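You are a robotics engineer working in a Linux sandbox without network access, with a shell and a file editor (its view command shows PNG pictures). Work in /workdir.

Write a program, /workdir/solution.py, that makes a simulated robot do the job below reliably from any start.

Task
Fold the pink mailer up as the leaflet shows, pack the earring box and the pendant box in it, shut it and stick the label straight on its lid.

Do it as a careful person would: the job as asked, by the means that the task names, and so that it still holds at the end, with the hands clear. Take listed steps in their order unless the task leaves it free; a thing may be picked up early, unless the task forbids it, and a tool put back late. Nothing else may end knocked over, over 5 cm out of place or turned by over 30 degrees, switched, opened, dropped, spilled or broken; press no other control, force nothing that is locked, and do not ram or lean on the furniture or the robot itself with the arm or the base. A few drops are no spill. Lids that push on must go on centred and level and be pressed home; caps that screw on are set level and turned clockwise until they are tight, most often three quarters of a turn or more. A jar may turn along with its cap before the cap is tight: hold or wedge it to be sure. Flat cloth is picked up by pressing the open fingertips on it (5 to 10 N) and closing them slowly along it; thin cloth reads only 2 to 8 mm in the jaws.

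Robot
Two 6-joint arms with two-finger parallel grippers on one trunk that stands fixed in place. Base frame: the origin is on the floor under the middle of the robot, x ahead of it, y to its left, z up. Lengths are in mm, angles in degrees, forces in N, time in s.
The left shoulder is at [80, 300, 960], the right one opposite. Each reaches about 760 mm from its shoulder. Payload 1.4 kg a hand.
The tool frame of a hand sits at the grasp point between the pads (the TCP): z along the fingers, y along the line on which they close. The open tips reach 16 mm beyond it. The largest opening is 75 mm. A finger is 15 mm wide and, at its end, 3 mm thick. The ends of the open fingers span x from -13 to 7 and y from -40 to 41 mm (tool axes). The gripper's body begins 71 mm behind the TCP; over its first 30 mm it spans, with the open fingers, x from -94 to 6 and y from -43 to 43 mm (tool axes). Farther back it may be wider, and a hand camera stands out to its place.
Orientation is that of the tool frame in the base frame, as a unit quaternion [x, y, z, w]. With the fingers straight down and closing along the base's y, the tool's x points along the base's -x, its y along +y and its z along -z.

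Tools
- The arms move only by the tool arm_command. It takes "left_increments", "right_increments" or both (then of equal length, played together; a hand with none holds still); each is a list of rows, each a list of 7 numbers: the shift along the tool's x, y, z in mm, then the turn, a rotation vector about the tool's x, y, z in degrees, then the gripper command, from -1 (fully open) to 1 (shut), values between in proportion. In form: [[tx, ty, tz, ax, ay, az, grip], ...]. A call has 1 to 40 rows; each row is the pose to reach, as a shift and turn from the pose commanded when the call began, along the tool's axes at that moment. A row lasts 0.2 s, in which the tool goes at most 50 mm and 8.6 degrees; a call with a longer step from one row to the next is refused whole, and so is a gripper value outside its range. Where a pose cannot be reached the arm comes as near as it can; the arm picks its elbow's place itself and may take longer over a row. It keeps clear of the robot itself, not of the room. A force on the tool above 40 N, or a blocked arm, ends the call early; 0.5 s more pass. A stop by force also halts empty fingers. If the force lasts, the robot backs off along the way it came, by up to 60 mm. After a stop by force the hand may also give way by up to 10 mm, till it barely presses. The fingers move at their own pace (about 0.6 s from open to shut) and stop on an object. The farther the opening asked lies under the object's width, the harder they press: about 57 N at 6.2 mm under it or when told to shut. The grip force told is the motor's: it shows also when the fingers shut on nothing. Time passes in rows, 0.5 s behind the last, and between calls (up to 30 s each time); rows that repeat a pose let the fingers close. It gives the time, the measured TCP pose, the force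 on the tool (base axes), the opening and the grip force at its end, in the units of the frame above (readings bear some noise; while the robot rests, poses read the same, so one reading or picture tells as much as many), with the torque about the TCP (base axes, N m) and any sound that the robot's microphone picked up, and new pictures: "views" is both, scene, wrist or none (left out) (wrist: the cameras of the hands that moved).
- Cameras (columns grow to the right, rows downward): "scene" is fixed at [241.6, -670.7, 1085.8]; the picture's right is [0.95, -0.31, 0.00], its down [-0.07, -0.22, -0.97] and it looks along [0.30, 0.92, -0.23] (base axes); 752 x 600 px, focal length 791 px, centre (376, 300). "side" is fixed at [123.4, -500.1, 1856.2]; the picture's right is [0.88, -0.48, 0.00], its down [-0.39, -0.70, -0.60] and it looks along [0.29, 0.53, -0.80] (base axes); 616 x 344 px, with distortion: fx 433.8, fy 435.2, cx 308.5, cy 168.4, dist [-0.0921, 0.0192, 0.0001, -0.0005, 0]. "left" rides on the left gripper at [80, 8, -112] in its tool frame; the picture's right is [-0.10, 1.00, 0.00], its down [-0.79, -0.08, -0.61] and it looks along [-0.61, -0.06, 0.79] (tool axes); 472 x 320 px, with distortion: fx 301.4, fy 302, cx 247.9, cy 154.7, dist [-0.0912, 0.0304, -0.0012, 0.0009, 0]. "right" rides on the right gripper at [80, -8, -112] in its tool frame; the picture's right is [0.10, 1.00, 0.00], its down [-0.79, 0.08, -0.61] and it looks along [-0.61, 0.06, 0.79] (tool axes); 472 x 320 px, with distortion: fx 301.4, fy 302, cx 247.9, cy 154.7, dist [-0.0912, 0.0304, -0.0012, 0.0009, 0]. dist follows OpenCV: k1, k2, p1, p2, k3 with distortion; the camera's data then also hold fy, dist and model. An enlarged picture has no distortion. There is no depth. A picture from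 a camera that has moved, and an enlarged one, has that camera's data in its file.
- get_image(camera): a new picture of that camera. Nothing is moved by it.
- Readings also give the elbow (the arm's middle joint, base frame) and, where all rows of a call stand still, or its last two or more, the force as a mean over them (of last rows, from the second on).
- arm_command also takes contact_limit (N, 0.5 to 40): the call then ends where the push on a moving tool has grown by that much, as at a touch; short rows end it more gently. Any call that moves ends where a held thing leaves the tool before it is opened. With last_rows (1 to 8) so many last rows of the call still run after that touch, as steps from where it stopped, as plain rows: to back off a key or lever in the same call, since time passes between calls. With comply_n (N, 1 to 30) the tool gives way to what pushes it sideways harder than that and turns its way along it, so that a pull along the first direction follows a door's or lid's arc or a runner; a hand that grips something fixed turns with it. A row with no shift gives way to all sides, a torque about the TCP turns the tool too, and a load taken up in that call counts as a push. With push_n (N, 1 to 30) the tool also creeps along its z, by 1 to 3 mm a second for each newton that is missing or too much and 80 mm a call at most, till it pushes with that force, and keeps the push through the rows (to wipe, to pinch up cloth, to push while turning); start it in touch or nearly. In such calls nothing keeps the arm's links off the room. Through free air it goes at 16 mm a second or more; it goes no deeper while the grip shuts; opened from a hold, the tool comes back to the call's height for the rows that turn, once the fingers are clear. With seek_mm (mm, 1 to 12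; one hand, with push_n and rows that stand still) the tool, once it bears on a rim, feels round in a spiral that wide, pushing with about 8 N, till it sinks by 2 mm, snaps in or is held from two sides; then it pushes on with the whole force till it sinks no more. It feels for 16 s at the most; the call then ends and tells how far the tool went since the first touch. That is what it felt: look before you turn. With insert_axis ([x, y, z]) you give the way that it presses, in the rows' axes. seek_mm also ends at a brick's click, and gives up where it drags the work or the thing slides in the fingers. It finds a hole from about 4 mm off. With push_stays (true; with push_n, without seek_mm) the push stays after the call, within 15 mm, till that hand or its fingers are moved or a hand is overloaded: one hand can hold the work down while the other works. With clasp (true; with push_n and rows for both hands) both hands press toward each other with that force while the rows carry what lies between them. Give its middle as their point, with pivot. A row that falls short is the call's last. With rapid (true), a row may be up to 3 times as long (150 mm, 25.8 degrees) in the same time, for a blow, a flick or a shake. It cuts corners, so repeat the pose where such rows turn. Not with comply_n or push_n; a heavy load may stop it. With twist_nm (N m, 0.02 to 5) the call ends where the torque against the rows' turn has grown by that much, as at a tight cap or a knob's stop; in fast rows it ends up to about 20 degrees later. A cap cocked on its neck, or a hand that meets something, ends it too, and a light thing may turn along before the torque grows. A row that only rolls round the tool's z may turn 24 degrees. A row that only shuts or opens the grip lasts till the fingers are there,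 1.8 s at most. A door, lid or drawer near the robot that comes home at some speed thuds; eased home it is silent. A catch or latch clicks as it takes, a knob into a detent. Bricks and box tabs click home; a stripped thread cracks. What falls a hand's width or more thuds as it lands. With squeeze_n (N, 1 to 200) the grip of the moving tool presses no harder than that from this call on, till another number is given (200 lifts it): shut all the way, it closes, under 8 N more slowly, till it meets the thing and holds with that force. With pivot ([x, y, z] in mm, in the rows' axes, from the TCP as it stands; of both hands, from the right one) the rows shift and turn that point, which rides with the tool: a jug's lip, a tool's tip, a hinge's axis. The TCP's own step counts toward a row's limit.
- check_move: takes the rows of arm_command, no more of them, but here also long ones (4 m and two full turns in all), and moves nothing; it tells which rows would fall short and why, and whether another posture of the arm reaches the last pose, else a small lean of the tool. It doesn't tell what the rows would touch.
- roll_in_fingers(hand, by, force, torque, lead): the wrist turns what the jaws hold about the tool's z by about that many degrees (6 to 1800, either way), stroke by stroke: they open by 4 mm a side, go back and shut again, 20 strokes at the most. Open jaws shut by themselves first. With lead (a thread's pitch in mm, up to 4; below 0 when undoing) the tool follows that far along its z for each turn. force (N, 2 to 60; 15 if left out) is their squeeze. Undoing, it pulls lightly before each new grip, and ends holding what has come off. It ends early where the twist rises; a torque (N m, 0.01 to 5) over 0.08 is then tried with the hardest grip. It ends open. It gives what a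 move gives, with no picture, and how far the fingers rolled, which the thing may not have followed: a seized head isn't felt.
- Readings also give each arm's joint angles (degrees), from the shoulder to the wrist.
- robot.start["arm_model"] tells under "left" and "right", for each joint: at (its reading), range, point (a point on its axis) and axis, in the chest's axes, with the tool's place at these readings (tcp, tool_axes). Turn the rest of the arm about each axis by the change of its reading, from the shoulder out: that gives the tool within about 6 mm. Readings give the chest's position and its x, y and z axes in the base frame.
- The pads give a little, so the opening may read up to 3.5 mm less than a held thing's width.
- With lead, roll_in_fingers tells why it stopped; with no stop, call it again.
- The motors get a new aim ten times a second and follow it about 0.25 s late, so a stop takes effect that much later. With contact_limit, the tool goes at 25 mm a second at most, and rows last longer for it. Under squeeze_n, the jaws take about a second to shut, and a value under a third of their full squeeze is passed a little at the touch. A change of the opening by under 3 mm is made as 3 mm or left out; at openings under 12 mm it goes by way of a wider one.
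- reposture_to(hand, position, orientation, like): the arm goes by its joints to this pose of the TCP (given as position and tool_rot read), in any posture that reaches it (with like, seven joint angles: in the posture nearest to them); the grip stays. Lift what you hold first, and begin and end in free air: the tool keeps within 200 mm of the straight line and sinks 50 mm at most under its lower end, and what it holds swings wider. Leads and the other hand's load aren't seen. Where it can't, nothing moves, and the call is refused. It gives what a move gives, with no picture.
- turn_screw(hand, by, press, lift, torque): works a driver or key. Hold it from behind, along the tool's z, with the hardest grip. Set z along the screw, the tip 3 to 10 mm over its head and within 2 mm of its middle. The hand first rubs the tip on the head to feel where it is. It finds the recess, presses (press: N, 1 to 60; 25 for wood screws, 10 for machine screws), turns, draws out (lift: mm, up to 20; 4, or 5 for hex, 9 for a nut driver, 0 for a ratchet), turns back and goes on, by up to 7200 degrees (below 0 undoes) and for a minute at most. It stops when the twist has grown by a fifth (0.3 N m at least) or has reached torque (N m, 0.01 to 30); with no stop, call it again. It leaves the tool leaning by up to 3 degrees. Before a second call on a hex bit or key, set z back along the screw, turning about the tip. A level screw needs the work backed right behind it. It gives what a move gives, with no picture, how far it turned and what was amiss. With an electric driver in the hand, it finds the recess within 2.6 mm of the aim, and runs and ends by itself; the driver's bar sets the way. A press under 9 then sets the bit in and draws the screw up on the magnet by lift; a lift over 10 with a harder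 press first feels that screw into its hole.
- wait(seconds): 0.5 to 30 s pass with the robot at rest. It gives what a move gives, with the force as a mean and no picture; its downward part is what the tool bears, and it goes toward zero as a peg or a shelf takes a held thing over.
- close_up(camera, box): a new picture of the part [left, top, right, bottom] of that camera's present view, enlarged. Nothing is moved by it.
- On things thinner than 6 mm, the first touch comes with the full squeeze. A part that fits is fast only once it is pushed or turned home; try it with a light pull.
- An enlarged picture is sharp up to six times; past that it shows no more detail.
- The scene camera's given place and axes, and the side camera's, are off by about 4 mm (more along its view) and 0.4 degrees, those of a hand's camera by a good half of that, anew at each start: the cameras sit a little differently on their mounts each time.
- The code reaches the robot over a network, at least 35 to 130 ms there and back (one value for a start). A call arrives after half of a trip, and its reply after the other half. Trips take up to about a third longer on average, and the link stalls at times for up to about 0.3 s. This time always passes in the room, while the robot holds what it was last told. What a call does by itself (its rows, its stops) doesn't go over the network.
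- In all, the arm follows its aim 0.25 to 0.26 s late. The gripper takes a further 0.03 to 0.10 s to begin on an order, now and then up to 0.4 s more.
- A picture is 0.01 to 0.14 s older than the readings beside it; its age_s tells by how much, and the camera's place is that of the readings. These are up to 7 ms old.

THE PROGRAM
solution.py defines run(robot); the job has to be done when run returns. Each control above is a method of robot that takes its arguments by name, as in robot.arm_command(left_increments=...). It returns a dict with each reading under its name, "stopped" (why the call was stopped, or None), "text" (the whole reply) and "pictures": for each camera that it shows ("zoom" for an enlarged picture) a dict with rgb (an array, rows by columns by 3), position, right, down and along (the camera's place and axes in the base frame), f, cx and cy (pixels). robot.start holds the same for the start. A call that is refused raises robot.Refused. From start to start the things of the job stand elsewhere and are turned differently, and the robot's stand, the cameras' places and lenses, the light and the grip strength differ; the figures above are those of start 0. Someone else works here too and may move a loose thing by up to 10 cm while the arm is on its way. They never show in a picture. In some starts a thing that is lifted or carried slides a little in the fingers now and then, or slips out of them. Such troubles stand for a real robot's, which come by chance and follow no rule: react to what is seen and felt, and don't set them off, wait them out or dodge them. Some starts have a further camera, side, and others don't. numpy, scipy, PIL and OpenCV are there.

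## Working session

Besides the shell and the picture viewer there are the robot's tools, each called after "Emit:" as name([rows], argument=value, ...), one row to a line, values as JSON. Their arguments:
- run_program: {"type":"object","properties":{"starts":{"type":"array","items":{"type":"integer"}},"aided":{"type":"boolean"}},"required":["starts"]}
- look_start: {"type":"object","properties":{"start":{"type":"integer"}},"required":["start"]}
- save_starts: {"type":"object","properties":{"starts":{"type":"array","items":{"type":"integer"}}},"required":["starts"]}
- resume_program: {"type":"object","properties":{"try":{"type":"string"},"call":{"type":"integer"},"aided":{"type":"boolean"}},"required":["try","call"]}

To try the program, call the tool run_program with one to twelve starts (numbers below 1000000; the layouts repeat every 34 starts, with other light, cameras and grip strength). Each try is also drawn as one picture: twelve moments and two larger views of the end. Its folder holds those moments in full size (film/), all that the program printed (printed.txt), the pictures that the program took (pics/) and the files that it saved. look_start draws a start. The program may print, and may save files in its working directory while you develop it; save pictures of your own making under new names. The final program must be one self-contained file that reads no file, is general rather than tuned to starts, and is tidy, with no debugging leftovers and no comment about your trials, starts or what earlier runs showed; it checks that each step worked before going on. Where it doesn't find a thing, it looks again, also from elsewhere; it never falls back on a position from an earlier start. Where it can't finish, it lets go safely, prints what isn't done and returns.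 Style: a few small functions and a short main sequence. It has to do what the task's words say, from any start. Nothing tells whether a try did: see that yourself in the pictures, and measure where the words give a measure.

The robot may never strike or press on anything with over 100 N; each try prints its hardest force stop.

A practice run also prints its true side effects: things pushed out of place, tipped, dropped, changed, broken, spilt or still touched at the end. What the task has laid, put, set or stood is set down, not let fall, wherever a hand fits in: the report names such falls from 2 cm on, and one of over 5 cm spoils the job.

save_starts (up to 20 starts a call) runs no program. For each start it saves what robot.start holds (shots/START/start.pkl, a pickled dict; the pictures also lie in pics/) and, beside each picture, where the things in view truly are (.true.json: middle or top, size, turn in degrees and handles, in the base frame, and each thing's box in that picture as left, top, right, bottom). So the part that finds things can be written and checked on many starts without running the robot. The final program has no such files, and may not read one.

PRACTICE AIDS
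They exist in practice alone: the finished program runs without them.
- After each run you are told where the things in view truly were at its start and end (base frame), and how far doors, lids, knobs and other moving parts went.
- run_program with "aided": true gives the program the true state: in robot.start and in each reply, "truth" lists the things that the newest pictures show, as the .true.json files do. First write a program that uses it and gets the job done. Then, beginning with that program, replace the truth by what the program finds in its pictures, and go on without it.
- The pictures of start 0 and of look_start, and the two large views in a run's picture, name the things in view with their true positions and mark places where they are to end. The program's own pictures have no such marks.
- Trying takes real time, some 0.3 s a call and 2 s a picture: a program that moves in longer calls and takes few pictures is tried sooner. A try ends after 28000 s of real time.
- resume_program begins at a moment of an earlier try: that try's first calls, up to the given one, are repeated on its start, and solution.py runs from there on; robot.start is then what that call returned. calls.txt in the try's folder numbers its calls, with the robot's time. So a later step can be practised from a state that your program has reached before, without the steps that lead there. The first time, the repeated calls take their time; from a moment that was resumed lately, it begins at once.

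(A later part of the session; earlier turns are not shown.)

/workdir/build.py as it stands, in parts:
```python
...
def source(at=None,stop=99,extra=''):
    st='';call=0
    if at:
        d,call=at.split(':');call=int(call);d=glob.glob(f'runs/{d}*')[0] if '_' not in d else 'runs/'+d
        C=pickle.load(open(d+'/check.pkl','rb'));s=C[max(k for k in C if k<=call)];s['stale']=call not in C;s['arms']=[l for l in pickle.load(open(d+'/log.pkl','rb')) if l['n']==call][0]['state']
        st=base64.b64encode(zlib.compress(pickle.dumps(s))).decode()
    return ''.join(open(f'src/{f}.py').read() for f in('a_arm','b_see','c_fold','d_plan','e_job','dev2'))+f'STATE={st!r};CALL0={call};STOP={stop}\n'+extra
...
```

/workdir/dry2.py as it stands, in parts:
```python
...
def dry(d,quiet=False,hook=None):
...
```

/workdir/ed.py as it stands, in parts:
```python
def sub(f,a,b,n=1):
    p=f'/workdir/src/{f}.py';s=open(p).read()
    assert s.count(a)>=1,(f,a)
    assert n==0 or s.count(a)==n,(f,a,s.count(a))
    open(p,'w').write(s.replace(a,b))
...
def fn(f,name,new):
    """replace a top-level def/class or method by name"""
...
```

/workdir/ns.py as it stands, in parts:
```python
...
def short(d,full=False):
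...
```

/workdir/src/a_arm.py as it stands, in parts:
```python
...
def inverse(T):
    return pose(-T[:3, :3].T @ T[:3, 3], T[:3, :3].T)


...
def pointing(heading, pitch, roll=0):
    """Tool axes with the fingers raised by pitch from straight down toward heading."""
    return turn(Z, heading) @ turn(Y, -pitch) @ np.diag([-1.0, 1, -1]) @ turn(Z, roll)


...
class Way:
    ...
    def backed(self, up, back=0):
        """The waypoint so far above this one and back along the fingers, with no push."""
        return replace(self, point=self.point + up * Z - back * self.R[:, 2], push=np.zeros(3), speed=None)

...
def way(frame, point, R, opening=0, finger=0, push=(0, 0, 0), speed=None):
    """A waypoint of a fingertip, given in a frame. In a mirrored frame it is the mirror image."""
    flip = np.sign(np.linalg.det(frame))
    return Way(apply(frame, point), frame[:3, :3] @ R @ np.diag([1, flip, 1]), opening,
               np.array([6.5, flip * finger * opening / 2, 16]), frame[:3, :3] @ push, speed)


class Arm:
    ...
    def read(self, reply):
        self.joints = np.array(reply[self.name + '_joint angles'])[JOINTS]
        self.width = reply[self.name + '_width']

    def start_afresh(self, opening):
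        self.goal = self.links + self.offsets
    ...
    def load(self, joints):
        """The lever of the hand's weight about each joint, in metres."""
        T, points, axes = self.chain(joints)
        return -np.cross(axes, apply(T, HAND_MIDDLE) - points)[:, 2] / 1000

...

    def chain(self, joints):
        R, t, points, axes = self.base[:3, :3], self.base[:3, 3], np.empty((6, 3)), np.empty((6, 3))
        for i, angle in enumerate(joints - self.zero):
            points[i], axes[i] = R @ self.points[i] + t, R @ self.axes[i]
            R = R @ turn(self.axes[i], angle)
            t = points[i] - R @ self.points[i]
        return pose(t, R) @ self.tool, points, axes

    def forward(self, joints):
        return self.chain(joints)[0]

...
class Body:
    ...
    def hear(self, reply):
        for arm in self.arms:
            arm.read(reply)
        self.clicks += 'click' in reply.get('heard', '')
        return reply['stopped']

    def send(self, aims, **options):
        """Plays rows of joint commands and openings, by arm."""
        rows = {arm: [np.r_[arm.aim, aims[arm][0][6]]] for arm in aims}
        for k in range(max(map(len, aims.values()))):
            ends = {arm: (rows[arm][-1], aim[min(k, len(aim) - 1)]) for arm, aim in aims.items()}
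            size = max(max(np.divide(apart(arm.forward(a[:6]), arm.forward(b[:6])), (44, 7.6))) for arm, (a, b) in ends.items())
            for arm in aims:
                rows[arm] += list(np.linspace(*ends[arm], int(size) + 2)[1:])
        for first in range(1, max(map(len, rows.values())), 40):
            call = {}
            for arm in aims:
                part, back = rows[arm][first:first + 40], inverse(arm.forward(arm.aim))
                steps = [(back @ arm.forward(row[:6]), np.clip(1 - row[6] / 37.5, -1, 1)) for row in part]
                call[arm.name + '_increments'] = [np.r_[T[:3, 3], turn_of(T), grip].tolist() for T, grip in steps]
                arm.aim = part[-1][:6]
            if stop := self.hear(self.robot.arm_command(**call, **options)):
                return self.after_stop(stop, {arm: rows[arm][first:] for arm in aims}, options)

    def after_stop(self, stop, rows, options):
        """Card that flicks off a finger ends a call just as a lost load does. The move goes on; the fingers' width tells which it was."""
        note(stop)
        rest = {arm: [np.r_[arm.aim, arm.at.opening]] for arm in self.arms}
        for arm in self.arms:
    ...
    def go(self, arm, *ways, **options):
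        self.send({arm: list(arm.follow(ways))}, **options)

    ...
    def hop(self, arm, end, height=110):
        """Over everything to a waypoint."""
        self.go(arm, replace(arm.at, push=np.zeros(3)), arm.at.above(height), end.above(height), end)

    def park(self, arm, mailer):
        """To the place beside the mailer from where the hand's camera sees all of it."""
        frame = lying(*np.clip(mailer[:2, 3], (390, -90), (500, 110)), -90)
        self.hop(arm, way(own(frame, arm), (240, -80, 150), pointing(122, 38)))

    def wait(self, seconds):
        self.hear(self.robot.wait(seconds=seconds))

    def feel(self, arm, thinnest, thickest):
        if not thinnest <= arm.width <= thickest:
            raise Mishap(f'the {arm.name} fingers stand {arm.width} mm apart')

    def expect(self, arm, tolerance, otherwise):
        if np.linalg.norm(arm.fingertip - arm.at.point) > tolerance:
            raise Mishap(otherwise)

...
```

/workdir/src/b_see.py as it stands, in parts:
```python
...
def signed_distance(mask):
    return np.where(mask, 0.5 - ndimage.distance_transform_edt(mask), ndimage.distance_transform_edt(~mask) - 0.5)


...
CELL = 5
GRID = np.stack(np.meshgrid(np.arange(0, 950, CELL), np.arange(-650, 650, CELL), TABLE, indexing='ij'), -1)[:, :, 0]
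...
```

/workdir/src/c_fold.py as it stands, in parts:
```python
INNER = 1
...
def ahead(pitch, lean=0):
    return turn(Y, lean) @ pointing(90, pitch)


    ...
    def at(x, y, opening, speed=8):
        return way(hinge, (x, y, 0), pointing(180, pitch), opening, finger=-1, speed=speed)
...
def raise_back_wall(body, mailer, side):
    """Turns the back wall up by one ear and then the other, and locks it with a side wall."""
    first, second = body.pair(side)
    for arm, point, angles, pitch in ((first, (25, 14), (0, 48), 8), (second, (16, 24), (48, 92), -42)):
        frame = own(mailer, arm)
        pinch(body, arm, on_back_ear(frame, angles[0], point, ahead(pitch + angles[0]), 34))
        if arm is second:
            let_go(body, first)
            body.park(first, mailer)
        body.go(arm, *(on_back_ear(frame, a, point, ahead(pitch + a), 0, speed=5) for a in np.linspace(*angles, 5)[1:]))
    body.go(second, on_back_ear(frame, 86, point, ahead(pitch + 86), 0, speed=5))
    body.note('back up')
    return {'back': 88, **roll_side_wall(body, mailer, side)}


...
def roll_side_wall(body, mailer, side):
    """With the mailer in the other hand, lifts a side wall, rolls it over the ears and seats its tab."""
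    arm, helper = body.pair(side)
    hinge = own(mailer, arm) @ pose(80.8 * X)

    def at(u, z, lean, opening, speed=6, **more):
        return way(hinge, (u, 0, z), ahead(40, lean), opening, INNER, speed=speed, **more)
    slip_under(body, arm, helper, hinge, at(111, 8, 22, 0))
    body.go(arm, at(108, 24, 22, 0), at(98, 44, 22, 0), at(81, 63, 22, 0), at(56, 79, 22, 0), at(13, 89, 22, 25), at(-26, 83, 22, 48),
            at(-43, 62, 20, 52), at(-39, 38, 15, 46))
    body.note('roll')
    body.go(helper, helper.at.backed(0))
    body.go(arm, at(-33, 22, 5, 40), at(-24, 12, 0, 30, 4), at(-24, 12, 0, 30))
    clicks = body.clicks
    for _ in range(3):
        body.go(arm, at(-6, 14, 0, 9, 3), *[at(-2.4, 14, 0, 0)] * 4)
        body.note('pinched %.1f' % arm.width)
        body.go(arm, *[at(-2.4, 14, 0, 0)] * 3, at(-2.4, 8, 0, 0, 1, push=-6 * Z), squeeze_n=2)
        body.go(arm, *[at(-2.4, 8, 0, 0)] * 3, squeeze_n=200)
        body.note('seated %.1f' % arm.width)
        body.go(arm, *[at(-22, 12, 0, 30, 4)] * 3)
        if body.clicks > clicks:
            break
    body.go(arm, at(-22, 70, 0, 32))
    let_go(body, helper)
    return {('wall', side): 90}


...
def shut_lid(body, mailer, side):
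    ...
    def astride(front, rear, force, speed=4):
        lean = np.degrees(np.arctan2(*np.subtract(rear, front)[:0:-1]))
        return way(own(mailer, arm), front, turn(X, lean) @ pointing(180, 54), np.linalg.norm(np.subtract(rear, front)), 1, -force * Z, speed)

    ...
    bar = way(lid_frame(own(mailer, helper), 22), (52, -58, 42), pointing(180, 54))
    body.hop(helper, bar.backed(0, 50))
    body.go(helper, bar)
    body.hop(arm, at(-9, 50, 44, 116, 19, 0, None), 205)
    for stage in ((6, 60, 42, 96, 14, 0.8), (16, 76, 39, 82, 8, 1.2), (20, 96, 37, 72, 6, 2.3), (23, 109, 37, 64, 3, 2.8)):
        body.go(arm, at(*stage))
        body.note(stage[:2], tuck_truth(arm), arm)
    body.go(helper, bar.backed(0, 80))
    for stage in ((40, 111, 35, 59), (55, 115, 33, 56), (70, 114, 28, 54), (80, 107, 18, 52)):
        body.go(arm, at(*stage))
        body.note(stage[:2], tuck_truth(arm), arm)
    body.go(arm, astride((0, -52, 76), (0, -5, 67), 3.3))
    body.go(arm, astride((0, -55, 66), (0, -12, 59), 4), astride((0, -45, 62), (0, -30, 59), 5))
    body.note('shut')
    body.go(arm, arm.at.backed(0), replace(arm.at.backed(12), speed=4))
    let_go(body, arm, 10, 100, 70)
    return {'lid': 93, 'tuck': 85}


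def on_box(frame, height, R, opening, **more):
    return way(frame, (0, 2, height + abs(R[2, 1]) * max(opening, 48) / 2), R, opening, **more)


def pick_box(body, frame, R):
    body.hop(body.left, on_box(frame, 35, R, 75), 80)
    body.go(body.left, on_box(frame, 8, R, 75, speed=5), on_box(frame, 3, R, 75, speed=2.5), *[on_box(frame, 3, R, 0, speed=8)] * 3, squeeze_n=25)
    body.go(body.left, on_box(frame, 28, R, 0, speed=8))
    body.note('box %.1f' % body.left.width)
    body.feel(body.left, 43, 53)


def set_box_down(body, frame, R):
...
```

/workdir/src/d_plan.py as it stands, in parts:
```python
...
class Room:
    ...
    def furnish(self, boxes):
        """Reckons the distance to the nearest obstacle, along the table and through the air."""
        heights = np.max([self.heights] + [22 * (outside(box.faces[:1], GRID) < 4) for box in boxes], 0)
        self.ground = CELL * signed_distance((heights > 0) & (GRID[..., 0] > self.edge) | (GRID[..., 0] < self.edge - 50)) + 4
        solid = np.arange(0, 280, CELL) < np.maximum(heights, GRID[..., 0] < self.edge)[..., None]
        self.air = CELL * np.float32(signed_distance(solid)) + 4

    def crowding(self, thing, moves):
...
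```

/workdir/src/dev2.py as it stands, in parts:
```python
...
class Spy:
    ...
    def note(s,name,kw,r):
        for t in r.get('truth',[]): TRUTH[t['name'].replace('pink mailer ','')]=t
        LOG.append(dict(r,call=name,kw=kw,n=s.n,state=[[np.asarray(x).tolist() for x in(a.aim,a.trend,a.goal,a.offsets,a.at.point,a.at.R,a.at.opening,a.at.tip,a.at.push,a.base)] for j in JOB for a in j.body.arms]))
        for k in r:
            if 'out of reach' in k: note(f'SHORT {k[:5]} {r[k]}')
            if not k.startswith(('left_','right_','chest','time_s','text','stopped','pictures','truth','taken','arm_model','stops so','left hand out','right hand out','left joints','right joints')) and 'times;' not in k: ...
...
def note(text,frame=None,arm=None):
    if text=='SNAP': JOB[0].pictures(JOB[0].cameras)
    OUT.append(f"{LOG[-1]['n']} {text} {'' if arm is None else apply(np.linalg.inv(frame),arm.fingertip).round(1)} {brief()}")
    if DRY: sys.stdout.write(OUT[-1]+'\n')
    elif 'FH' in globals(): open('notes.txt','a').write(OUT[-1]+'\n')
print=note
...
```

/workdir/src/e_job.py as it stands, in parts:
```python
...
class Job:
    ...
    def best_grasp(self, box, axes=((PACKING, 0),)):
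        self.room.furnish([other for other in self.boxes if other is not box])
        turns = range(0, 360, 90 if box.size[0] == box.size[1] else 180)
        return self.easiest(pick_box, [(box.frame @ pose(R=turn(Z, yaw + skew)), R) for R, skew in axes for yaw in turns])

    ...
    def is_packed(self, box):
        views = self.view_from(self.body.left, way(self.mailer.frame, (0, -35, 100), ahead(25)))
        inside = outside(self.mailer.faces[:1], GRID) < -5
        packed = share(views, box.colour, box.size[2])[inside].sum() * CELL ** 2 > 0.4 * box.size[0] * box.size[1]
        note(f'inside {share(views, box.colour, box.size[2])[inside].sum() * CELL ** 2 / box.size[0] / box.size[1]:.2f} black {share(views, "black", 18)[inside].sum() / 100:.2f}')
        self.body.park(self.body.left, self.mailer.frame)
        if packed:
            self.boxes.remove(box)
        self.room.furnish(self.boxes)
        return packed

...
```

```bash
cd /workdir && cat src/b_see.py; cat build.py ed.py ns.py; free -m
```

```text
def mirrored(half):
    return half + [(-u, v) for u, v in reversed(half)]


def cut_blank():
    """The panels by name: the panel each hangs on, the direction and distance of its crease, and its corners when flat."""
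    panels = {'floor': (None, Y, 0, mirrored([(80.8, -51), (80.8, 51)])),
              'front': ('floor', -Y, 51, mirrored([(78.4, -108.3), (78.4, -51)])),
              'back': ('floor', Y, 51, mirrored([(78.4, 51), (78.4, 109.4)])),
              'lid': ('back', Y, 109.4, mirrored([(72.5, 109.4), (72.5, 209)])),
              'tuck': ('lid', Y, 209, mirrored([(68.8, 209), (68.8, 246), (62, 258), (50, 263)]))}
    ear = [(78.4, 51), (121, 51), (125.5, 57), (125.5, 92), (100, 107), (78.4, 108)]
    for side in (1, -1):
        for name, parent, corners in (
                ('wall', 'floor', [(80.8, -51.8), (138.8, -51.8), (138.8, 51.8), (80.8, 51.8)]),
                ('rim', ('wall', side), [(138.8, -49), (143.6, -49), (143.6, 49), (138.8, 49)]),
                ('lining', ('rim', side), [(143.6, -48.8), (200.3, -46), (200.3, 46), (143.6, 48.8)]),
                ('front ear', 'front', [(u, -v) for u, v in ear]),
                ('back ear', 'back', ear),
                ('wing', 'lid', [(72.5, 110), (90, 115.8), (108, 133.3), (122.6, 154.3), (122.6, 187.5), (72.5, 205)])):
            panels[name, side] = parent, side * X, corners[0][0], [(side * u, v) for u, v in corners]
    return panels


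PANELS = cut_blank()


def folded(angles):
    """The panels' corners in the mailer's frame, with its creases at these angles. A wall's rim and lining turn as far as the wall."""
    frames, faces = {None: pose(0.75 * Z)}, []
    angles = {**angles, **{(name, side): angles.get(('wall', side), 0) for name in ('rim', 'lining') for side in (1, -1)}}
    for name, (parent, out, distance, corners) in PANELS.items():
        frames[name] = frames[parent] @ pose(distance * out, turn(np.cross(out, Z), angles.get(name, 0))) @ pose(-distance * out)
        faces.append(apply(frames[name], np.c_[(corners + corners[-1:] * 4)[:8], np.zeros(8)]))
    return np.array(faces)


def cuboid(width, length, height):
    square = np.array([(1, -1, 0), (1, 1, 0), (-1, 1, 0), (-1, -1, 0)]) * (width / 2, length / 2, 0)
    sides = [[a, b, b + height * Z, a + height * Z] for a, b in zip(square, np.roll(square, 1, 0))]
    return np.array([square + height * Z] + sides * (height > 0))


def rim_points(faces, count):
    return np.linspace(faces, np.roll(faces, 1, 1), count, endpoint=False).reshape(-1, 3)


def outside(polygons, points):
    """How far points lie outside the nearest of some convex polygons."""
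    corners = polygons[..., 0] + 1j * polygons[..., 1]
    edges = np.roll(corners, 1, 1) - corners
    offsets = ((points[..., 0] + 1j * points[..., 1])[..., None, None] - corners) * np.exp(-1j * np.angle(edges))
    beyond = offsets.imag * np.copysign(abs(edges), (corners.conj() * edges).imag.sum(1, keepdims=True)) < 0
    return (abs(offsets - offsets.real.clip(0, abs(edges))).min(-1) * np.where(beyond.any(-1), 1, -1)).min(-1)


def signed_distance(mask):
    return np.where(mask, 0.5 - ndimage.distance_transform_edt(mask), ndimage.distance_transform_edt(~mask) - 0.5)


def sample(image, pixels):
    return ndimage.map_coordinates(image, np.moveaxis(pixels, -1, 0)[::-1], order=1, mode='nearest', output=float)


def painted(shape, polygons):
    image = np.zeros(shape, np.uint8)
    for polygon in polygons:
        cv2.fillConvexPoly(image, cv2.convexHull(np.int32(np.clip(polygon, -9000, 9000) * 16)), 1, shift=4)
    return image > 0


BLANK_MAP = ndimage.gaussian_filter(signed_distance(painted((1600, 1600), [2 * f[:, :2] + 800 for f in folded({})])), 1) / 2


def off_blank(frame, points):
    """How far points lie outside the flat blank."""
    return sample(BLANK_MAP, 2 * apply(inverse(frame), points)[..., :2] + 800)


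def grown(mask, pixels):
    return cv2.dilate(np.uint8(mask), cv2.getStructuringElement(cv2.MORPH_ELLIPSE, (2 * pixels + 1,) * 2)) > 0


def border(mask, least):
    """The pixels round the patches of a mask that have at least this area, moved out to its very edge."""
    contours = cv2.findContours(np.uint8(mask), cv2.RETR_EXTERNAL, cv2.CHAIN_APPROX_NONE)[0]
    pixels = np.vstack([np.zeros((0, 2), int)] + [c[:, 0] for c in contours if cv2.contourArea(c) > least])
    pixels = pixels[((pixels > 1) & (pixels < np.subtract(mask.shape[::-1], 2))).all(1)]
    inward = np.stack([cv2.Sobel(np.float32(mask), -1, *axis, ksize=5)[pixels[:, 1], pixels[:, 0]] for axis in ((1, 0), (0, 1))], -1)
    return pixels - 0.15 * unit(inward + 1e-6)


def thinned(points, most):
    return points[::len(points) // most + 1]


@dataclass(eq=False)
class Camera:
    """A camera: the arm that it rides on, how far it is off its given place, how it shows the table and where the gripper."""
    name: str
    arm: Arm = None
    error: np.ndarray = field(default_factory=lambda: np.zeros(6))
    grey: np.ndarray = None
    gripper: np.ndarray = None


class View:
    """One picture and the geometry of its camera."""

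    def __init__(self, camera, picture):
        self.camera = camera
        self.rgb = cv2.GaussianBlur(np.float32(picture['rgb']), (0, 0), 0.8)
        self.shape = self.rgb.shape[:2]
        self.lens = np.array([[picture['f'], 0, picture['cx']], [0, picture.get('fy', picture['f']), picture['cy']], [0, 0, 1]])
        self.distortion = np.array(picture.get('dist', np.zeros(5)), float)
        self.given = pose(picture['position'], Rotation.from_matrix(np.transpose([picture[k] for k in ('right', 'down', 'along')])).as_matrix())
        if arm := camera.arm:
            self.links, self.given = arm.links, inverse(arm.forward(arm.joints)) @ arm.base @ self.given
        self.locate()

    def locate(self):
        self.place = self.given @ nudge(self.camera.error)
        if arm := self.camera.arm:
            self.place = arm.forward(self.links + arm.offsets) @ self.place

    def pixels(self, points):
        x, y, z = np.moveaxis(apply(inverse(self.place), points), -1, 0)
        x, y = x / np.maximum(z, 5), y / np.maximum(z, 5)
        k1, k2, p1, p2, _ = self.distortion
        r = np.minimum(x * x + y * y, 1.5)
        stretch = 1 + k1 * r + k2 * r * r + 2 * p1 * np.clip(y, -1, 1) + 2 * p2 * np.clip(x, -1, 1)
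        return np.stack([x * stretch + p2 * r, y * stretch + p1 * r], -1) * self.lens.diagonal()[:2] + self.lens[:2, 2]

    def rays(self, pixels):
        return np.c_[cv2.undistortPoints(pixels[:, None].astype(float), self.lens, self.distortion)[:, 0], np.ones(len(pixels))]

    def ground(self, rays, height):
        rays = rays @ self.place[:3, :3].T
        return self.place[:3, 3] + rays * ((TABLE + height - self.place[2, 3]) / np.minimum(rays[:, 2:], -0.01))

    def at(self, image, points):
        """What an image of this view holds at a grid of points; 0 outside the picture."""
        return cv2.remap(np.float32(image), np.float32(self.pixels(points)), None, cv2.INTER_LINEAR)

    @cached_property
    def tones(self):
        return np.moveaxis(self.rgb / self.camera.grey, -1, 0)

    @cached_property
    def pink(self):
        r, g, b = self.tones
        return (r - g > 0.05 + 0.1 * g) & (b > 0.88 * g) & (b - g < 0.55 * (r - g))

    @cached_property
    def purple(self):
        r, g, b = self.tones
        return (b - g > 0.05 + 0.2 * g) & (r > g) & (b > r)

    @cached_property
    def dark(self):
        return (self.tones.max(0) < 0.55) & ~self.pink & ~self.purple

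    @cached_property
    def lightness(self):
        """How light each pixel is against its wider surroundings."""
        light = self.rgb.min(-1)
        return light / cv2.medianBlur(np.uint8(np.where(self.dark, np.median(light[~self.dark]), light)), 151).clip(1)

    @cached_property
    def white(self):
        return self.lightness > 1.15

    @cached_property
    def black(self):
        black = self.dark & (self.lightness < 0.5) & ~self.camera.gripper
        return black & ndimage.binary_opening(ndimage.binary_fill_holes(black), iterations=2)

    @cached_property
    def plain(self):
        smooth = cv2.GaussianBlur(np.log(self.rgb + 10), (0, 0), 1)
        return (cv2.morphologyEx(smooth, cv2.MORPH_GRADIENT, np.ones((5, 5))).max(-1) < 0.12) & ~self.dark


CELL = 5
GRID = np.stack(np.meshgrid(np.arange(0, 950, CELL), np.arange(-650, 650, CELL), TABLE, indexing='ij'), -1)[:, :, 0]


def learn_camera(camera, views):
    views = [view for view in views if view.camera is camera]
    colours = np.vstack([view.at(view.rgb, GRID[80:125, 60:210]).reshape(-1, 3) for view in views])
    colours = colours[np.ptp(colours, axis=1) < 0.17 * colours.max(1)]
    camera.grey = np.median(colours[colours[:, 1] > 0.65 * np.percentile(colours[:, 1], 85)], axis=0)
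    camera.gripper = grown(np.mean([view.dark for view in views], axis=0) > 0.75, 5) & bool(camera.arm)


def share(views, colour, height=0):
    """For each cell at this height over the table, the share of the hands' views in which it has a colour."""
    points, views = GRID + height * Z, [view for view in views if view.camera.arm]
    weights = [view.at(~view.camera.gripper, points) * (unit(view.place[:3, 3] - points)[..., 2] - 0.25).clip(0) for view in views]
    return sum(weight * view.at(getattr(view, colour), points) for view, weight in zip(views, weights)) / (sum(weights) + 0.02)


class Sighting:
    """The outline of a thing's colour in one view, within reach of where its faces are thought to be."""

    def __init__(self, view, colour, faces, reach):
        self.view = view
        self.scale = np.linalg.norm(faces[0, 0] - view.place[:3, 3]) / view.lens[0, 0]
        mask = ndimage.binary_fill_holes(getattr(view, colour))
        hidden = view.camera.gripper | (view.purple & ~mask)
        if colour == 'pink':
            hidden |= ndimage.binary_opening(view.dark, iterations=2)
        hidden[[0, -1]] = hidden[:, [0, -1]] = True
        self.distances = signed_distance(mask | grown(hidden, 3)).clip(0)
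        pixels = border(mask, 400 / self.scale ** 2)
        near = outside(view.pixels(faces), pixels) * self.scale < reach
        self.pixels = thinned(pixels[near & (sample(grown(hidden, 5), pixels) == 0)], 200)

    def misses(self, faces):
        return self.scale * np.r_[outside(self.view.pixels(faces), self.pixels), sample(self.distances, self.view.pixels(rim_points(faces, 3)))]


@dataclass(eq=False)
class Thing:
    """A box of a size or, with no size, the mailer with its creases at angles."""
    name: str
    colour: str
    size: tuple = None
    height: float = 0
    frame: np.ndarray = None
    angles: dict = field(default_factory=dict)
    seen: dict = field(default_factory=dict)

    def shape(self, angles=()):
        return cuboid(*self.size) if self.size else folded({**self.angles, **dict(angles)})

    @property
    def faces(self):
        return apply(self.frame, self.shape())

    def spot(self, views):
        """Finds the thing roughly, as a patch of its colour and outline anywhere on the table."""
        shape = self.shape()
        reach = int(abs(shape).max() / CELL) + 10
        points = CELL * (np.indices((2 * reach + 1,) * 2).transpose(1, 2, 0) - reach)
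        off = outside(shape[:1] if self.size else shape, points)
        flower = (np.linalg.norm(points, axis=-1) < 9) & (self.colour == 'black')
        pattern = np.float32((2.0 * (off < 1) - (off < 18) - 4 * flower) / (off < 1).sum())
        evidence, yaws = np.float32(share(views, self.colour, self.height + shape[0, 0, 2])), range(0, 360, 6)
        scores = np.array([cv2.filter2D(evidence, -1, ndimage.rotate(pattern, yaw, reshape=False, order=1)) for yaw in yaws])
        k, i, j = np.unravel_index(scores.argmax(), scores.shape)
        note(f'spot {self.name} {scores.max():.2f}')
        if scores.max() < 0.25:
            raise Mishap(f'the {self.name} is not in sight')
        self.frame = lying(*GRID[i, j, :2], yaws[k], self.height)

    def search(self, views):
        """Finds the thing roughly within a hand's width of where it was."""
        sightings, shape = [Sighting(view, self.colour, self.faces, 130) for view in views], self.shape()
        shifts = range(-110, 111, 20)
        self.frame = min((self.frame @ nudge((x, y, 0, 0, 0, yaw)) for x, y, yaw in product(shifts, shifts, range(-30, 31, 15))),
                         key=lambda frame: sum(abs(s.misses(apply(frame, shape))).clip(0, 30).sum() for s in sightings))

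    def fit(self, views, folds=()):
        """Fits place and creases to the outlines, if it can. The creases in folds may have gone to those angles."""
        folds = dict(folds)
        creases = list({**self.angles, **folds})
        spread = np.array([10, 10, 5] + [25 if crease in folds else 5 for crease in creases])

        def faces(x):
            return apply(lying(*x[:3], self.height), self.shape(zip(creases, x[3:])))

        def misses(x):
            now = faces(x)
            return [sighting.misses(now) for sighting in sightings]

        def refine(guess):
            change = 0.0 * spread
            for scale in (6, 1.5):
                result = least_squares(lambda d: np.r_[softened(np.concatenate(misses(guess + d * spread)), scale), 2 * d],
                                       change, max_nfev=15, ftol=1e-4)
                change = result.x
            return result.cost + abs(guess - after).max() / 3, list(guess + change * spread)
        before, after = (np.r_[place_of(self.frame), [{**self.angles, **new}.get(crease, 0) for crease in creases]] for new in ({}, folds))
        guesses = np.linspace(after, before, 3 if folds else 1)
        sightings = [Sighting(view, self.colour, np.vstack([faces(guess) for guess in guesses]), 10 if self.size else 25) for view in views]
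        x = min(map(refine, guesses))[1]
        found = sum(len(sighting.pixels) for sighting in sightings) > 100 + 3 * np.sum(abs(np.concatenate(misses(x))) > 4.5)
        note(f'fit {self.name[:4]} {sum(len(sighting.pixels) for sighting in sightings)} {np.sum(abs(np.concatenate(misses(x))) > 4.5)}')
        if found:
            self.frame, self.seen = lying(*x[:3], self.height), dict(zip(creases, x[3:]))
            self.angles.update({crease: angle if angle and self.seen[crease] / angle > 0.75 else self.seen[crease] for crease, angle in folds.items()})
        return found

    def follow(self, views, folds=()):
        if self.fit(views, folds):
            return True
        self.search(views)
        return self.fit(views, folds)


def calibrate(views, blank):
    """Fits the joints' offsets, the cameras' errors and the blank's place to the blank's outline in all views.

    Gives that place and the share of the outline that it explains."""
    edges, blank_spot = {}, pose(blank[:3, 3])
    for view in views:
        pixels = border(view.pink, 1500)
        pixels = pixels[sample(grown(~grown(~view.dark & ~view.purple, 2), 7), pixels) == 0]
        if len(pixels) > 50:
            edges[view] = view.rays(thinned(pixels, 150))
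    cameras = list(dict.fromkeys(view.camera for view in views))
    arms = [camera.arm for camera in cameras if camera.arm]
    spread = np.array([(0.7, 0.7, 0.7, 4, 2, 4), (14, 7, 4, 0.3, 1, 0)] * len(arms)
                      + [np.multiply((3, 3, 6, 0.4, 0.4, 0.4), 0.55 if camera.arm else 1) for camera in cameras])

    def misses(x):
        rows = iter(x[3:].reshape(-1, 6) * spread)
        for arm in arms:
            arm.offsets, arm.base = next(rows), blank_spot @ nudge(next(rows)) @ inverse(blank_spot)
        for camera in cameras:
            camera.error = next(rows)
        for view in views:
            view.locate()
        return off_blank(lying(*x[:3]), np.vstack([view.ground(rays, 1.2) for view, rays in edges.items()]))
    x = np.r_[place_of(blank), np.zeros(spread.size)]
    first = abs(misses(x)) < 60
    for scale in (12, 4, 1):
        near = abs(misses(x)) < 4 * scale
        x = least_squares(lambda x: np.r_[softened(misses(x)[near], scale), 2.5 * scale ** 0.5 * x[3:]], x, max_nfev=25, ftol=1e-5).x
    note(f'calibrated {np.mean(abs(misses(x)[first]) < 2.5):.2f}')
    return lying(*x[:3]), np.mean(abs(misses(x)[first]) < 2.5)


def softened(misses, scale):
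    """Misses whose squares grow ever more slowly beyond scale."""
    return np.sign(misses) * scale * np.sqrt(np.log1p((misses / scale) ** 2))
import sys,pickle,glob,zlib,base64
def source(at=None,stop=99,extra=''):
    st='';call=0
    if at:
        d,call=at.split(':');call=int(call);d=glob.glob(f'runs/{d}*')[0] if '_' not in d else 'runs/'+d
        C=pickle.load(open(d+'/check.pkl','rb'));s=C[max(k for k in C if k<=call)];s['stale']=call not in C;s['arms']=[l for l in pickle.load(open(d+'/log.pkl','rb')) if l['n']==call][0]['state']
        st=base64.b64encode(zlib.compress(pickle.dumps(s))).decode()
    return ''.join(open(f'src/{f}.py').read() for f in('a_arm','b_see','c_fold','d_plan','e_job','dev2'))+f'STATE={st!r};CALL0={call};STOP={stop}\n'+extra
if __name__=='__main__':
    a=dict(x.split('=',1) for x in sys.argv[1:]);s=source(a.get('at'),int(a.get('stop',99)),a.get('x','')+'\n'+(open(a['f']).read() if 'f' in a else ''));compile(s,'s','exec');open('solution.py','w').write(s)
def sub(f,a,b,n=1):
    p=f'/workdir/src/{f}.py';s=open(p).read()
    assert s.count(a)>=1,(f,a)
    assert n==0 or s.count(a)==n,(f,a,s.count(a))
    open(p,'w').write(s.replace(a,b))
import re
def fn(f,name,new):
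    """replace a top-level def/class or method by name"""
    p=f'/workdir/src/{f}.py';L=open(p).read().split('\n')
    i=[k for k,l in enumerate(L) if re.match(r'\s*(def|class) '+name+r'\b',l)];assert len(i)==1,(name,i);i=i[0]
    ind=len(L[i])-len(L[i].lstrip());j=i+1
    while j<len(L) and (not L[j].strip() or len(L[j])-len(L[j].lstrip())>ind): j+=1
    if new:
        while not L[j-1].strip(): j-=1
    L[i:j]=new.strip('\n').split('\n') if new else [];open(p,'w').write('\n'.join(L))
"""python ns.py RUN [starts] : notes, shortened"""
import sys,glob,re
def short(d,full=False):
    out=[]
    for l in open(d+'/notes.txt'):
        l=re.sub(r'\s+',' ',l).replace('[ ','[').replace(' ]',']').strip()
        m=re.match(r'\d+ fit \w+ (\d+) (\d+)(.*)',l)
        if m and int(m[1])>130+4*int(m[2]): l=m[3].strip()
        m=re.match(r'\d+ err \[(\S+) (\S+) (\S+)\](.*)',l)
        if m and max(abs(float(x)) for x in m.groups()[:3])<2.5: l=m[4].strip()
        if re.match(r'\d+ (go|spot.* 0\.[4-9]|spot.* 1\.)',l): l=''
        if l: out.append(l)
    return out
if __name__=='__main__':
    for d in sorted(glob.glob(f'runs/{sys.argv[1]}*')):
        sel=[a.split(':') for a in sys.argv[2:] if a.split(':')[0]==d.split('start')[1]]
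        if len(sys.argv)>2 and not sel: continue
        try: o=short(d)
        except OSError: print(d,'no notes');continue
        if not sel: o=[l for l in o if re.search(r': |GAVE|DONE|unreach|SHORT|calib|stopped|thud|\d err',l)];o=[re.sub(r'( [lr]?[A-Z][A-Za-z]{0,2}-?\d+[,\d-]*)+$','',l)[:90] for l in o]
        elif len(sel[0])>1:
            n=0;a,b=map(int,(sel[0][1:]+[9999])[:2]);o=[l for l in o if a<=(n:=int(l.split()[0]) if l.split()[0].isdigit() else n)<=b]
        print('==',d[5:],' | '.join(o))
               total        used        free      shared  buff/cache   available
Mem:            3984         356        3092          13         767        3628
Swap:              0           0           0
```

```bash
cd /workdir && cat > /tmp/e.py <<'EOF'
from ed import *
# A
sub('c_fold',"((40, 111, 35, 59), (55, 115, 33, 56), (70, 114, 28, 54), (80, 107, 18, 52))","((40, 111, 35, 59), (55, 115, 33, 56), (72, 114, 26, 54))")
sub('c_fold',"""    body.go(arm, astride((0, -52, 76), (0, -5, 67), 3.3))
    body.go(arm, astride((0, -55, 66), (0, -12, 59), 4), astride((0, -45, 62), (0, -30, 59), 5))
""","""    body.go(arm, astride((0, -68, 72), (0, -2, 67), 3.3))
    body.note('tucked')
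    body.go(arm, astride((0, -66, 72), (0, -12, 59), 4), astride((0, -45, 63), (0, -30, 59), 5))
""")
# C, F
fn('c_fold','pick_box','''def pick_box(body, frame, R):
    body.hop(body.left, on_box(frame, 35, R, 75), 80)
    body.go(body.left, on_box(frame, 8, R, 75, speed=5), on_box(frame, 3, R, 75, speed=2.5, push=-2 * Z), *[on_box(frame, 3, R, 0, speed=8, push=-Z)] * 3, squeeze_n=25)
    body.note('gripped', frame, body.left)
    body.go(body.left, on_box(frame, 42, R, 0, speed=8))
    body.note('box %.1f' % body.left.width)
    body.feel(body.left, 43, 53)
''')
sub('c_fold',"""    body.go(body.left, on_box(frame, 28, R, 0, speed=8))
    body.note('box %.1f' % body.left.width)
    body.feel(body.left, 43, 53)
    body.go(body.left, on_box(frame, 4""","""    body.go(body.left, on_box(frame, 42, R, 0, speed=8))
    body.note('box %.1f' % body.left.width)
    body.feel(body.left, 43, 53)
    body.go(body.left, on_box(frame, 4""")
# E
sub('c_fold',"return way(hinge, (u, 0, z), ahead(40, lean), opening, INNER, speed=speed, **more)","return way(hinge, (u, -8, z), ahead(30, lean), opening, INNER, speed=speed, **more)")
sub('c_fold',"at(-33, 22, 5, 40), at(-24, 12, 0, 30, 4), at(-24, 12, 0, 30))","at(-33, 22, 13, 40), at(-24, 12, 10, 30, 4), at(-24, 12, 10, 30))")
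sub('c_fold',"at(-6, 14, 0, 9, 3), *[at(-2.4, 14, 0, 0)] * 4)","at(-6, 14, 4, 9, 3), *[at(-2.4, 14, 4, 0)] * 4)")
sub('c_fold',"*[at(-2.4, 14, 0, 0)] * 3, at(-2.4, 8, 0, 0, 1, push=-6 * Z)","*[at(-2.4, 14, 4, 0)] * 3, at(-2.4, 8, 4, 0, 1, push=-6 * Z)")
sub('c_fold',"*[at(-2.4, 8, 0, 0)] * 3, squeeze_n=200","*[at(-2.4, 8, 4, 0)] * 3, squeeze_n=200")
sub('c_fold',"*[at(-22, 12, 0, 30, 4)] * 3","*[at(-22, 12, 10, 30, 4)] * 3")
sub('c_fold',"""    body.go(arm, at(-22, 70, 0, 32))
""","""    body.go(arm, at(-22, 70, 10, 32))
    body.park(arm, mailer)
""")
sub('c_fold',"((first, (25, 14), (0, 48), 8), (second, (16, 24), (48, 92), -42))","((first, (25, 14), (0, 46), 12), (second, (20, 24), (46, 92), -34))")
# G
sub('e_job',"CELL ** 2 > 0.4 * box.size[0]","CELL ** 2 > 0.25 * box.size[0]")
EOF
python - < /tmp/e.py; cat dry2.py; python build.py x="TRIES=3"; /usr/bin/time -v python dry2.py 089_start0 -q 2>&1 | egrep "Maximum res|Elapsed|room|slide|DONE|Error" | head -30
python - <<'EOF'
import pickle,numpy as np,build
g={};exec(build.source(),g)
L=pickle.load(open('runs/089_start24/log.pkl','rb'))
a=g['Arm']('right',L[0])
from scipy.spatial.transform import Rotation
d=[]
for l in L:
    if 'right_joint angles' in l:
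        T=a.forward(np.array(l['right_joint angles'])[g['JOINTS']]);d.append([*(T[:3,3]-l['right_position']),np.degrees((Rotation.from_matrix(T[:3,:3]).inv()*Rotation.from_quat(l['right_tool_rot'])).magnitude())])
d=np.array(d);print(d.mean(0),d.std(0),abs(d).max(0))
EOF
```

```text
"""python dry2.py RUN_startN ... : survey from the run's pictures, then the whole job with an ideal world"""
import sys,pickle,time,traceback,types,numpy as np,cv2,build,shape
def dry(d,quiet=False,hook=None):
    mod=types.ModuleType('sol');sys.modules['sol']=mod;G=mod.__dict__;exec(compile(build.source(),'solution.py','exec'),G);G['DRY']=True;g=mod
    L=pickle.load(open(f'runs/{d}/log.pkl','rb'));[L[0].pop(k,0) for k in('truth','call','kw','n','state')]
    class Fake:
        start=L[0];Refused=RuntimeError
        def __getattr__(s,n): return lambda **k:dict(L[0])
    it=iter(L[1:]);old=d.startswith('071')
    def tour(job,frame=None,stops=g.WIDE_VIEWS):
        V=[];n=2*(12 if old and frame is not None else len(stops))+1
        while len(V)<n:
            l=next(it)
            for a,st in zip(job.body.arms,l['state']):
                a.aim=np.array(st[0])
                if 'left_joint angles' in l: a.read(l)
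            V+=[g.View(c,l['pictures'][c.name]) for c in job.cameras if c.name in l.get('pictures',{})]
        return V
    W={};aim_for=g.Arm.aim_for
    def hooked(a,q,row):
        r=aim_for(a,q,row);job=g.JOB[0];a.S=[shape.spheres(a,q,row.opening)];b=a.base;a.base=np.eye(4);a.S.append(shape.spheres(a,r[:6],row.opening));a.base=b
        f=sys._getframe();names=[]
        while f:
            if f.f_code.co_filename=='solution.py' and f.f_code.co_name not in('run','go','follow','insist','do'): names.insert(0,f.f_code.co_name)
            f=f.f_back
        o=job.body.pair(a.side)[1];S=a.S[0];body=S[shape.NF:]
        key=(job.mailer.frame.tobytes(),str(job.mailer.angles))
        if W.get('key')!=key: W['key']=key;P=g.rim_points(job.mailer.faces,10);W['P']=P[P[:,2]>750]
        v=[shape.gap(a.S[i][shape.NF::2],o.S[i][::2]) if hasattr(o,'S') else 999 for i in(0,1)]+[(g.look_up(job.room.air,S[:-24,:3])-S[:-24,3]).min(),(body[:,2]-body[:,3]).min()-740,min((q-a.offsets-a.low).min(),(a.high-q+a.offsets).min())]
        B=S if names[-1]=='hop' else body
        v.append(shape.gap(B,np.c_[W['P'],0*W['P'][:,0]]) if len(W['P']) and not {'raise_back_wall','shut_lid','stick_label'}&set(names) and names[-1]!='slide' and names[0]!='look' else 999)
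        k=a.name[0]+':'+'/'.join(names);W[k]=np.minimum(W.get(k,999),v);return r
    def send(b,aims,**k):
        for a in aims: a.aim=aims[a][-1][:6];a.joints=a.goal-a.offsets;a.width=a.at.opening
    def follow(t,views,folds=()): t.angles.update(folds);return True
    if not quiet: g.Arm.aim_for=hooked
    g.Job.tour=tour;g.Job.pictures=lambda *a:[];g.Body.send=send;fit=g.Thing.fit;g.Thing.fit=lambda t,v,*a:bool(v) and fit(t,v,*a);g.Body.hear=g.Body.feel=g.Body.expect=lambda *a:0;g.Thing.follow=follow;g.Job.is_shut=lambda j:True
    def packed(j,b): j.view_from(j.body.left,g.way(j.mailer.frame,(0,-35,100),g.ahead(25)));j.body.park(j.body.left,j.mailer.frame);j.boxes.remove(b);j.room.furnish(j.boxes);return True
    g.Job.is_packed=packed;g.Job.is_labelled=lambda j:j.view_of(g.replace(j.label,frame=j.mailer.frame@g.LABEL_PLACE,height=58),j.body.right) or True
    note=g.note;g.note=lambda t,*a:t.startswith(('fit','spot','calib')) or ' 0.0' in t[-22:] and not t.startswith(('room','aside')) or note(t,*a)
    if hook: hook(g)
    t=time.time();g.run(Fake());print(d,'edge',g.JOB[0].room.edge,'%.0fs'%(time.time()-t))
    for k,v in W.items():
        bad=':' in k and [f'{n} {x:.0f}' for n,x,m in zip(('arms','armsCmd','obst','table','joint','card'),v,(18,12,5,12,1,6)) if x<m]
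        if bad: print('TIGHT',k,*bad)
    return g
if __name__=='__main__':
    for d in sys.argv[1:]:
        if d!='-q': dry(d,'-q' in sys.argv)
[ 0.14 -0.06 -0.1   0.1 ] [0.25 0.25 0.26 0.04] [0.93 0.7  0.82 0.22]
```

```bash
cd /workdir && cat > mem.py <<'EOF'
import dry2,tracemalloc,sys,resource
def hook(g):
    tracemalloc.start()
    def wrap(o,n):
        f=getattr(o,n)
        def w(*a,**k):
            tracemalloc.reset_peak();b=tracemalloc.get_traced_memory()[0];r=f(*a,**k);c,p=tracemalloc.get_traced_memory()
            if p>P.get(n,(0,0))[1]: P[n]=(b,p)
            return r
        setattr(o,n,w)
    for o,n in((g,'calibrate'),(g.Thing,'spot'),(g.Room,'furnish'),(g.Room,'strain'),(g.Room,'crowding'),(g,'outside'),(g,'learn_camera')): wrap(o,n)
P={}
dry2.dry(sys.argv[1],True,hook)
print({k:(a>>20,b>>20) for k,(a,b) in P.items()},resource.getrusage(0).ru_maxrss>>10)
EOF
python mem.py 089_start3 | tail -8; ls -la runs/089_start0/log.pkl
```

```text
0 crease a back ear 0.00 [-1, 22, -1, -1, 25, 36, 42]  
1 unreachable left [497.  53. 827.] [ 20.  69.  32.  71.  55. -39.] -1  
1 room here 37.78 best 0.00 of 1040  
1 slide right [428. -51.  22.] [398.  39. -88.]  
3 stick the label on 0.16 []  
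3 DONE  
089_start3 edge 275.0 40s
{'learn_camera': (36, 47), 'outside': (171, 186), 'spot': (162, 189), 'calibrate': (86, 151), 'furnish': (171, 325), 'strain': (13, 112), 'crowding': (16, 151)} 523
-rw-r--r-- 1 agent agent 66418371 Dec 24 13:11 runs/089_start0/log.pkl
```

```bash
cd /workdir && grep -h SHORT runs/08*/notes.txt | cut -c1-250 | head; python - <<'EOF'
import pickle
L=pickle.load(open('runs/089_start24/log.pkl','rb'))
for l in L:
    if any('out of reach' in k for k in l):
        print(l['n'],{k:len(v) for k,v in l['kw'].items() if 'incr' in k});print([x for x in l['text'].split('\n') if 'reach' in x or 'short' in x or 'joints' in x])
EOF
```

```text
62 SHORT left  row 10 (row 10: the arm would meet the robot's body; short by 4.0 mm and 0.0 degrees)  
235 SHORT left  row 5 (row 5: the arm would meet the other arm; short by 3.0 mm and 2.0 degrees)  lO89 lT99 lI44
244 SHORT left  row 3 (row 3: the arm would meet the other arm; short by 8.0 mm and 0.0 degrees)  
234 SHORT left  row 10 (row 10: joint 4 at its end (1 is at the shoulder); short by 17.0 mm and 2.0 degrees)  
241 SHORT left  row 3 (row 3: joint 4 at its end (1 is at the shoulder); short by 6.0 mm and 1.0 degrees)  
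235 {'left_increments': 7}
['left hand out of reach, approached as far as the arm can: row 5 (row 5: the arm would meet the other arm; short by 3.0 mm and 2.0 degrees)', "left joints allow a turn about the tool's z of: [0.0, -110.0]"]
244 {'left_increments': 10}
['left hand out of reach, approached as far as the arm can: row 3 (row 3: the arm would meet the other arm; short by 8.0 mm and 0.0 degrees)', "left joints allow a turn about the tool's z of: [0.0, -90.0]"]
```

```bash
cd /workdir && cat > /tmp/e.py <<'EOF'
from ed import *
# H
sub('d_plan',"""        solid = np.arange(0, 280, CELL) < np.maximum(heights, GRID[..., 0] < self.edge)[..., None]
        self.air = CELL * np.float32(signed_distance(solid)) + 4
""","""        heights, self.air = np.maximum(heights, 2.5 * (GRID[..., 0] < self.edge)), np.inf
        for height in np.unique(heights)[1:]:
            beside, over = np.float32(CELL * signed_distance(heights >= height))[..., None], np.float32(np.arange(0, 280, CELL) - height)
            self.air = np.minimum(self.air, np.hypot(beside.clip(0), over.clip(0)) + np.maximum(beside, over).clip(max=0) + 4)
""")
sub('b_see',"""    @cached_property
    def tones""","""    @property
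    def tones""")
# D
sub('a_arm',"""        self.width = reply[self.name + '_width']
""","""        self.width = reply[self.name + '_width']
        self.fell_short = any(key.startswith(self.name + ' hand out of reach') for key in reply)
""")
sub('a_arm',"""    def chain(self""","""    @property
    def miss(self):
        return np.linalg.norm(self.fingertip - self.at.point)

    def chain(self""")
sub('a_arm',"""for arm in aims}, options)

""","""for arm in aims}, options)
        for arm in aims:
            if arm.fell_short and arm.miss > 12:
                arm.aim = arm.aim + arm.links + arm.offsets - arm.goal

""")
sub('a_arm',"if np.linalg.norm(arm.fingertip - arm.at.point) > tolerance:","if arm.miss > tolerance:")
sub('a_arm',"""(240, -80, 150), pointing(122, 38)))
""","""(240, -80, 150), pointing(122, 38)))
        if arm.miss > 5:
            self.restate_aim(arm)

    def restate_aim(self, arm):
        \"\"\"Rows count from the last command, which is unknown once a row has fallen short.\"\"\"
        note(f'astray: {arm.miss:.1f}')
        aim = inverse(arm.base) @ arm.forward(arm.aim)
        self.hear(self.robot.reposture_to(hand=arm.name, position=aim[:3, 3].tolist(), like=np.insert(arm.aim, 2, 0).tolist(),
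                                          orientation=Rotation.from_matrix(aim[:3, :3]).as_quat().tolist()))
        note(f'now {arm.miss:.1f}')
""")
EOF
python - < /tmp/e.py; python mem.py 089_start3 | tail -7
cat > x1.py <<'EOF'
def trial(job):
    b=job.body
    for a in b.arms:
        b.park(a,job.mailer.frame);note(f'parked {a.miss:.1f}')
        b.hear(b.robot.arm_command(**{a.name+'_increments':[[10,20,5,2,2,2,1]]}))
        b.go(a,a.at.backed(40));note(f'off {a.miss:.1f}')
        b.park(a,job.mailer.frame)
        b.go(a,a.at.backed(40,50));note(f'off {a.miss:.1f}')
        b.park(a,job.mailer.frame);note(f'parked {a.miss:.1f}')
EOF
python - <<'EOF'
import pickle
print({k:v['step'] for k,v in pickle.load(open('runs/089_start5/check.pkl','rb')).items()})
EOF
```

```text
10 now 5.5  
10 astray: 5.0  
11 now 5.0  
11 stick the label on 0.16 []  
11 DONE  
089_start3 edge 275.0 43s
{'learn_camera': (22, 34), 'outside': (109, 124), 'spot': (100, 127), 'calibrate': (67, 89), 'furnish': (109, 152), 'strain': (13, 112), 'crowding': (16, 151)} 418
{47: -1, 85: 0, 103: 1, 117: 2, 131: 3, 149: 4, 191: 5, 212: 6, 230: 7, 248: 8, 275: 9, 290: 10, 308: 11}
```

```bash
cd /workdir && sed -i 's/g.Body.hear=g.Body.feel=/g.Body.restate_aim=g.Body.hear=g.Body.feel=/' dry2.py && python build.py at=089_start5:47 f=x1.py
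```

```text
(no output)
```

Emit:
resume_program(try="089_start5", call=47, aided=true)

```text
start 5: the program ran to its end; ended at 134 s after 34 calls; force stops 0; side effects: none; picture: runs/090_start5/film.png
truly, at the start (base frame, mm): pink mailer middle [402.0, 154.0, 741.0], turned -75.0 degrees; earring box middle [607.0, 253.0, 751.0], turned -101.0 degrees; pink mailer inside top [406.0, 155.0, 742.0], turned -75.0 degrees; pendant box middle [456.0, 399.0, 749.0], turned -119.0 degrees; label middle [558.0, -187.0, 802.0], turned -103.0 degrees; pink mailer right front ear middle [352.0, 37.0, 741.0], turned to -0.0 degrees (shut 90.0, open 0.0); pink mailer front wall middle [325.0, 134.0, 741.0], turned to -0.0 degrees (shut 90.0, open 0.0); pink mailer right wall top middle [438.0, 18.0, 741.0], turned to -0.0 degrees (shut 90.0, open 0.0); pink mailer right outer wall middle [430.0, 48.0, 741.0], turned to -0.0 degrees (shut 90.0, open 0.0); pink mailer right inner wall middle [446.0, -12.0, 741.0], turned to -0.0 degrees (shut 90.0, open 0.0); pink mailer left front ear middle [300.0, 231.0, 741.0], turned to -0.0 degrees (shut 90.0, open 0.0); pink mailer left wall top middle [365.0, 291.0, 741.0], turned to 0.0 degrees (shut 90.0, open 0.0); pink mailer left inner wall middle [357.0, 321.0, 741.0], turned to 0.0 degrees (shut 90.0, open 0.0); pink mailer left outer wall middle [373.0, 261.0, 741.0], turned to -0.0 degrees (shut 90.0, open 0.0); pink mailer right back ear middle [503.0, 77.0, 741.0], turned to 0.0 degrees (shut 90.0, open 0.0); pink mailer left back ear middle [451.0, 272.0, 741.0], turned to 0.0 degrees (shut 90.0, open 0.0)
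truly, at the end (base frame, mm): pink mailer middle [404.0, 156.0, 741.0], turned -75.0 degrees; earring box middle [384.0, 475.0, 749.0], turned -108.0 degrees; pink mailer inside top [408.0, 157.0, 742.0], turned -75.0 degrees; pendant box middle [579.0, 397.0, 749.0], turned -109.0 degrees; label middle [558.0, -187.0, 802.0], turned -103.0 degrees; pink mailer front wall middle [327.0, 135.0, 741.0], turned to 0.0 degrees (shut 90.0, open 0.0); pink mailer left front ear middle [301.0, 233.0, 741.0], turned to 0.0 degrees (shut 90.0, open 0.0); pink mailer right front ear middle [355.0, 39.0, 741.0], turned to 0.0 degrees (shut 90.0, open 0.0); pink mailer left outer wall middle [375.0, 262.0, 741.0], turned to 0.0 degrees (shut 90.0, open 0.0); pink mailer left wall top middle [366.0, 293.0, 741.0], turned to 0.0 degrees (shut 90.0, open 0.0); pink mailer right outer wall middle [433.0, 50.0, 741.0], turned to 0.0 degrees (shut 90.0, open 0.0); pink mailer left inner wall middle [358.0, 322.0, 741.0], turned to -0.0 degrees (shut 90.0, open 0.0); pink mailer back wall middle [481.0, 178.0, 741.0], turned to -0.0 degrees (shut 90.0, open 0.0); pink mailer right wall top middle [441.0, 20.0, 741.0], turned to -0.0 degrees (shut 90.0, open 0.0); pink mailer left back ear middle [452.0, 274.0, 741.0], turned to 0.0 degrees (shut 90.0, open 0.0); black clay slug middle [435.0, -320.0, 747.0], turned -90.0 degrees
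truly, parts that move: pink mailer right front ear turns from 90 (shut) to 0 (open) degrees: -0 at the start, -0 to -0 on the way, 0 at the end; pink mailer front wall turns from 90 (shut) to 0 (open) degrees: -0 at the start, -0 to -0 on the way, 0 at the end; pink mailer right wall top turns from 90 (shut) to 0 (open) degrees: -0 at the start, -0 to -0 on the way, -0 at the end; pink mailer right outer wall turns from 90 (shut) to 0 (open) degrees: -0 at the start, -0 to -0 on the way, 0 at the end; pink mailer right inner wall turns from 90 (shut) to 0 (open) degrees: -0 at the start, -0 to -0 on the way, -0 at the end; pink mailer left front ear turns from 90 (shut) to 0 (open) degrees: -0 at the start, -0 to -0 on the way, 0 at the end; pink mailer left wall top turns from 90 (shut) to 0 (open) degrees: 0 at the start, 0 to 0 on the way, 0 at the end; pink mailer left inner wall turns from 90 (shut) to 0 (open) degrees: 0 at the start, 0 to 0 on the way, -0 at the end
81 GAVE UP the mailer is not clear to see
```

```bash
cd /workdir && cut -c1-100 runs/090*/notes.txt | tr '\n' '|'
```

```text
47 go  |49 fit earr 111 0  M397,152,-75|49 aside earring box here 2.58 grasp 0.00 best 0.16 [ 380  480 -110]  |51 gripped [ 3.3 -3.7 -3.8] |52 box 48.6  |53 box 48.6  |57 fit pend 131 0  |57 aside pendant box here 0.40 grasp 0.00 best 0.26 [ 580  400 -110]  |59 gripped [ 4.8 -1.3 -1.6] |60 box 46.5  |61 box 46.5  |68 fit pink 464 169  |68 fit pink 475 181  |81 fit pink 1087 485  |81 fit pink 1056 446  |81 GAVE UP the mailer is not clear to see  |
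```

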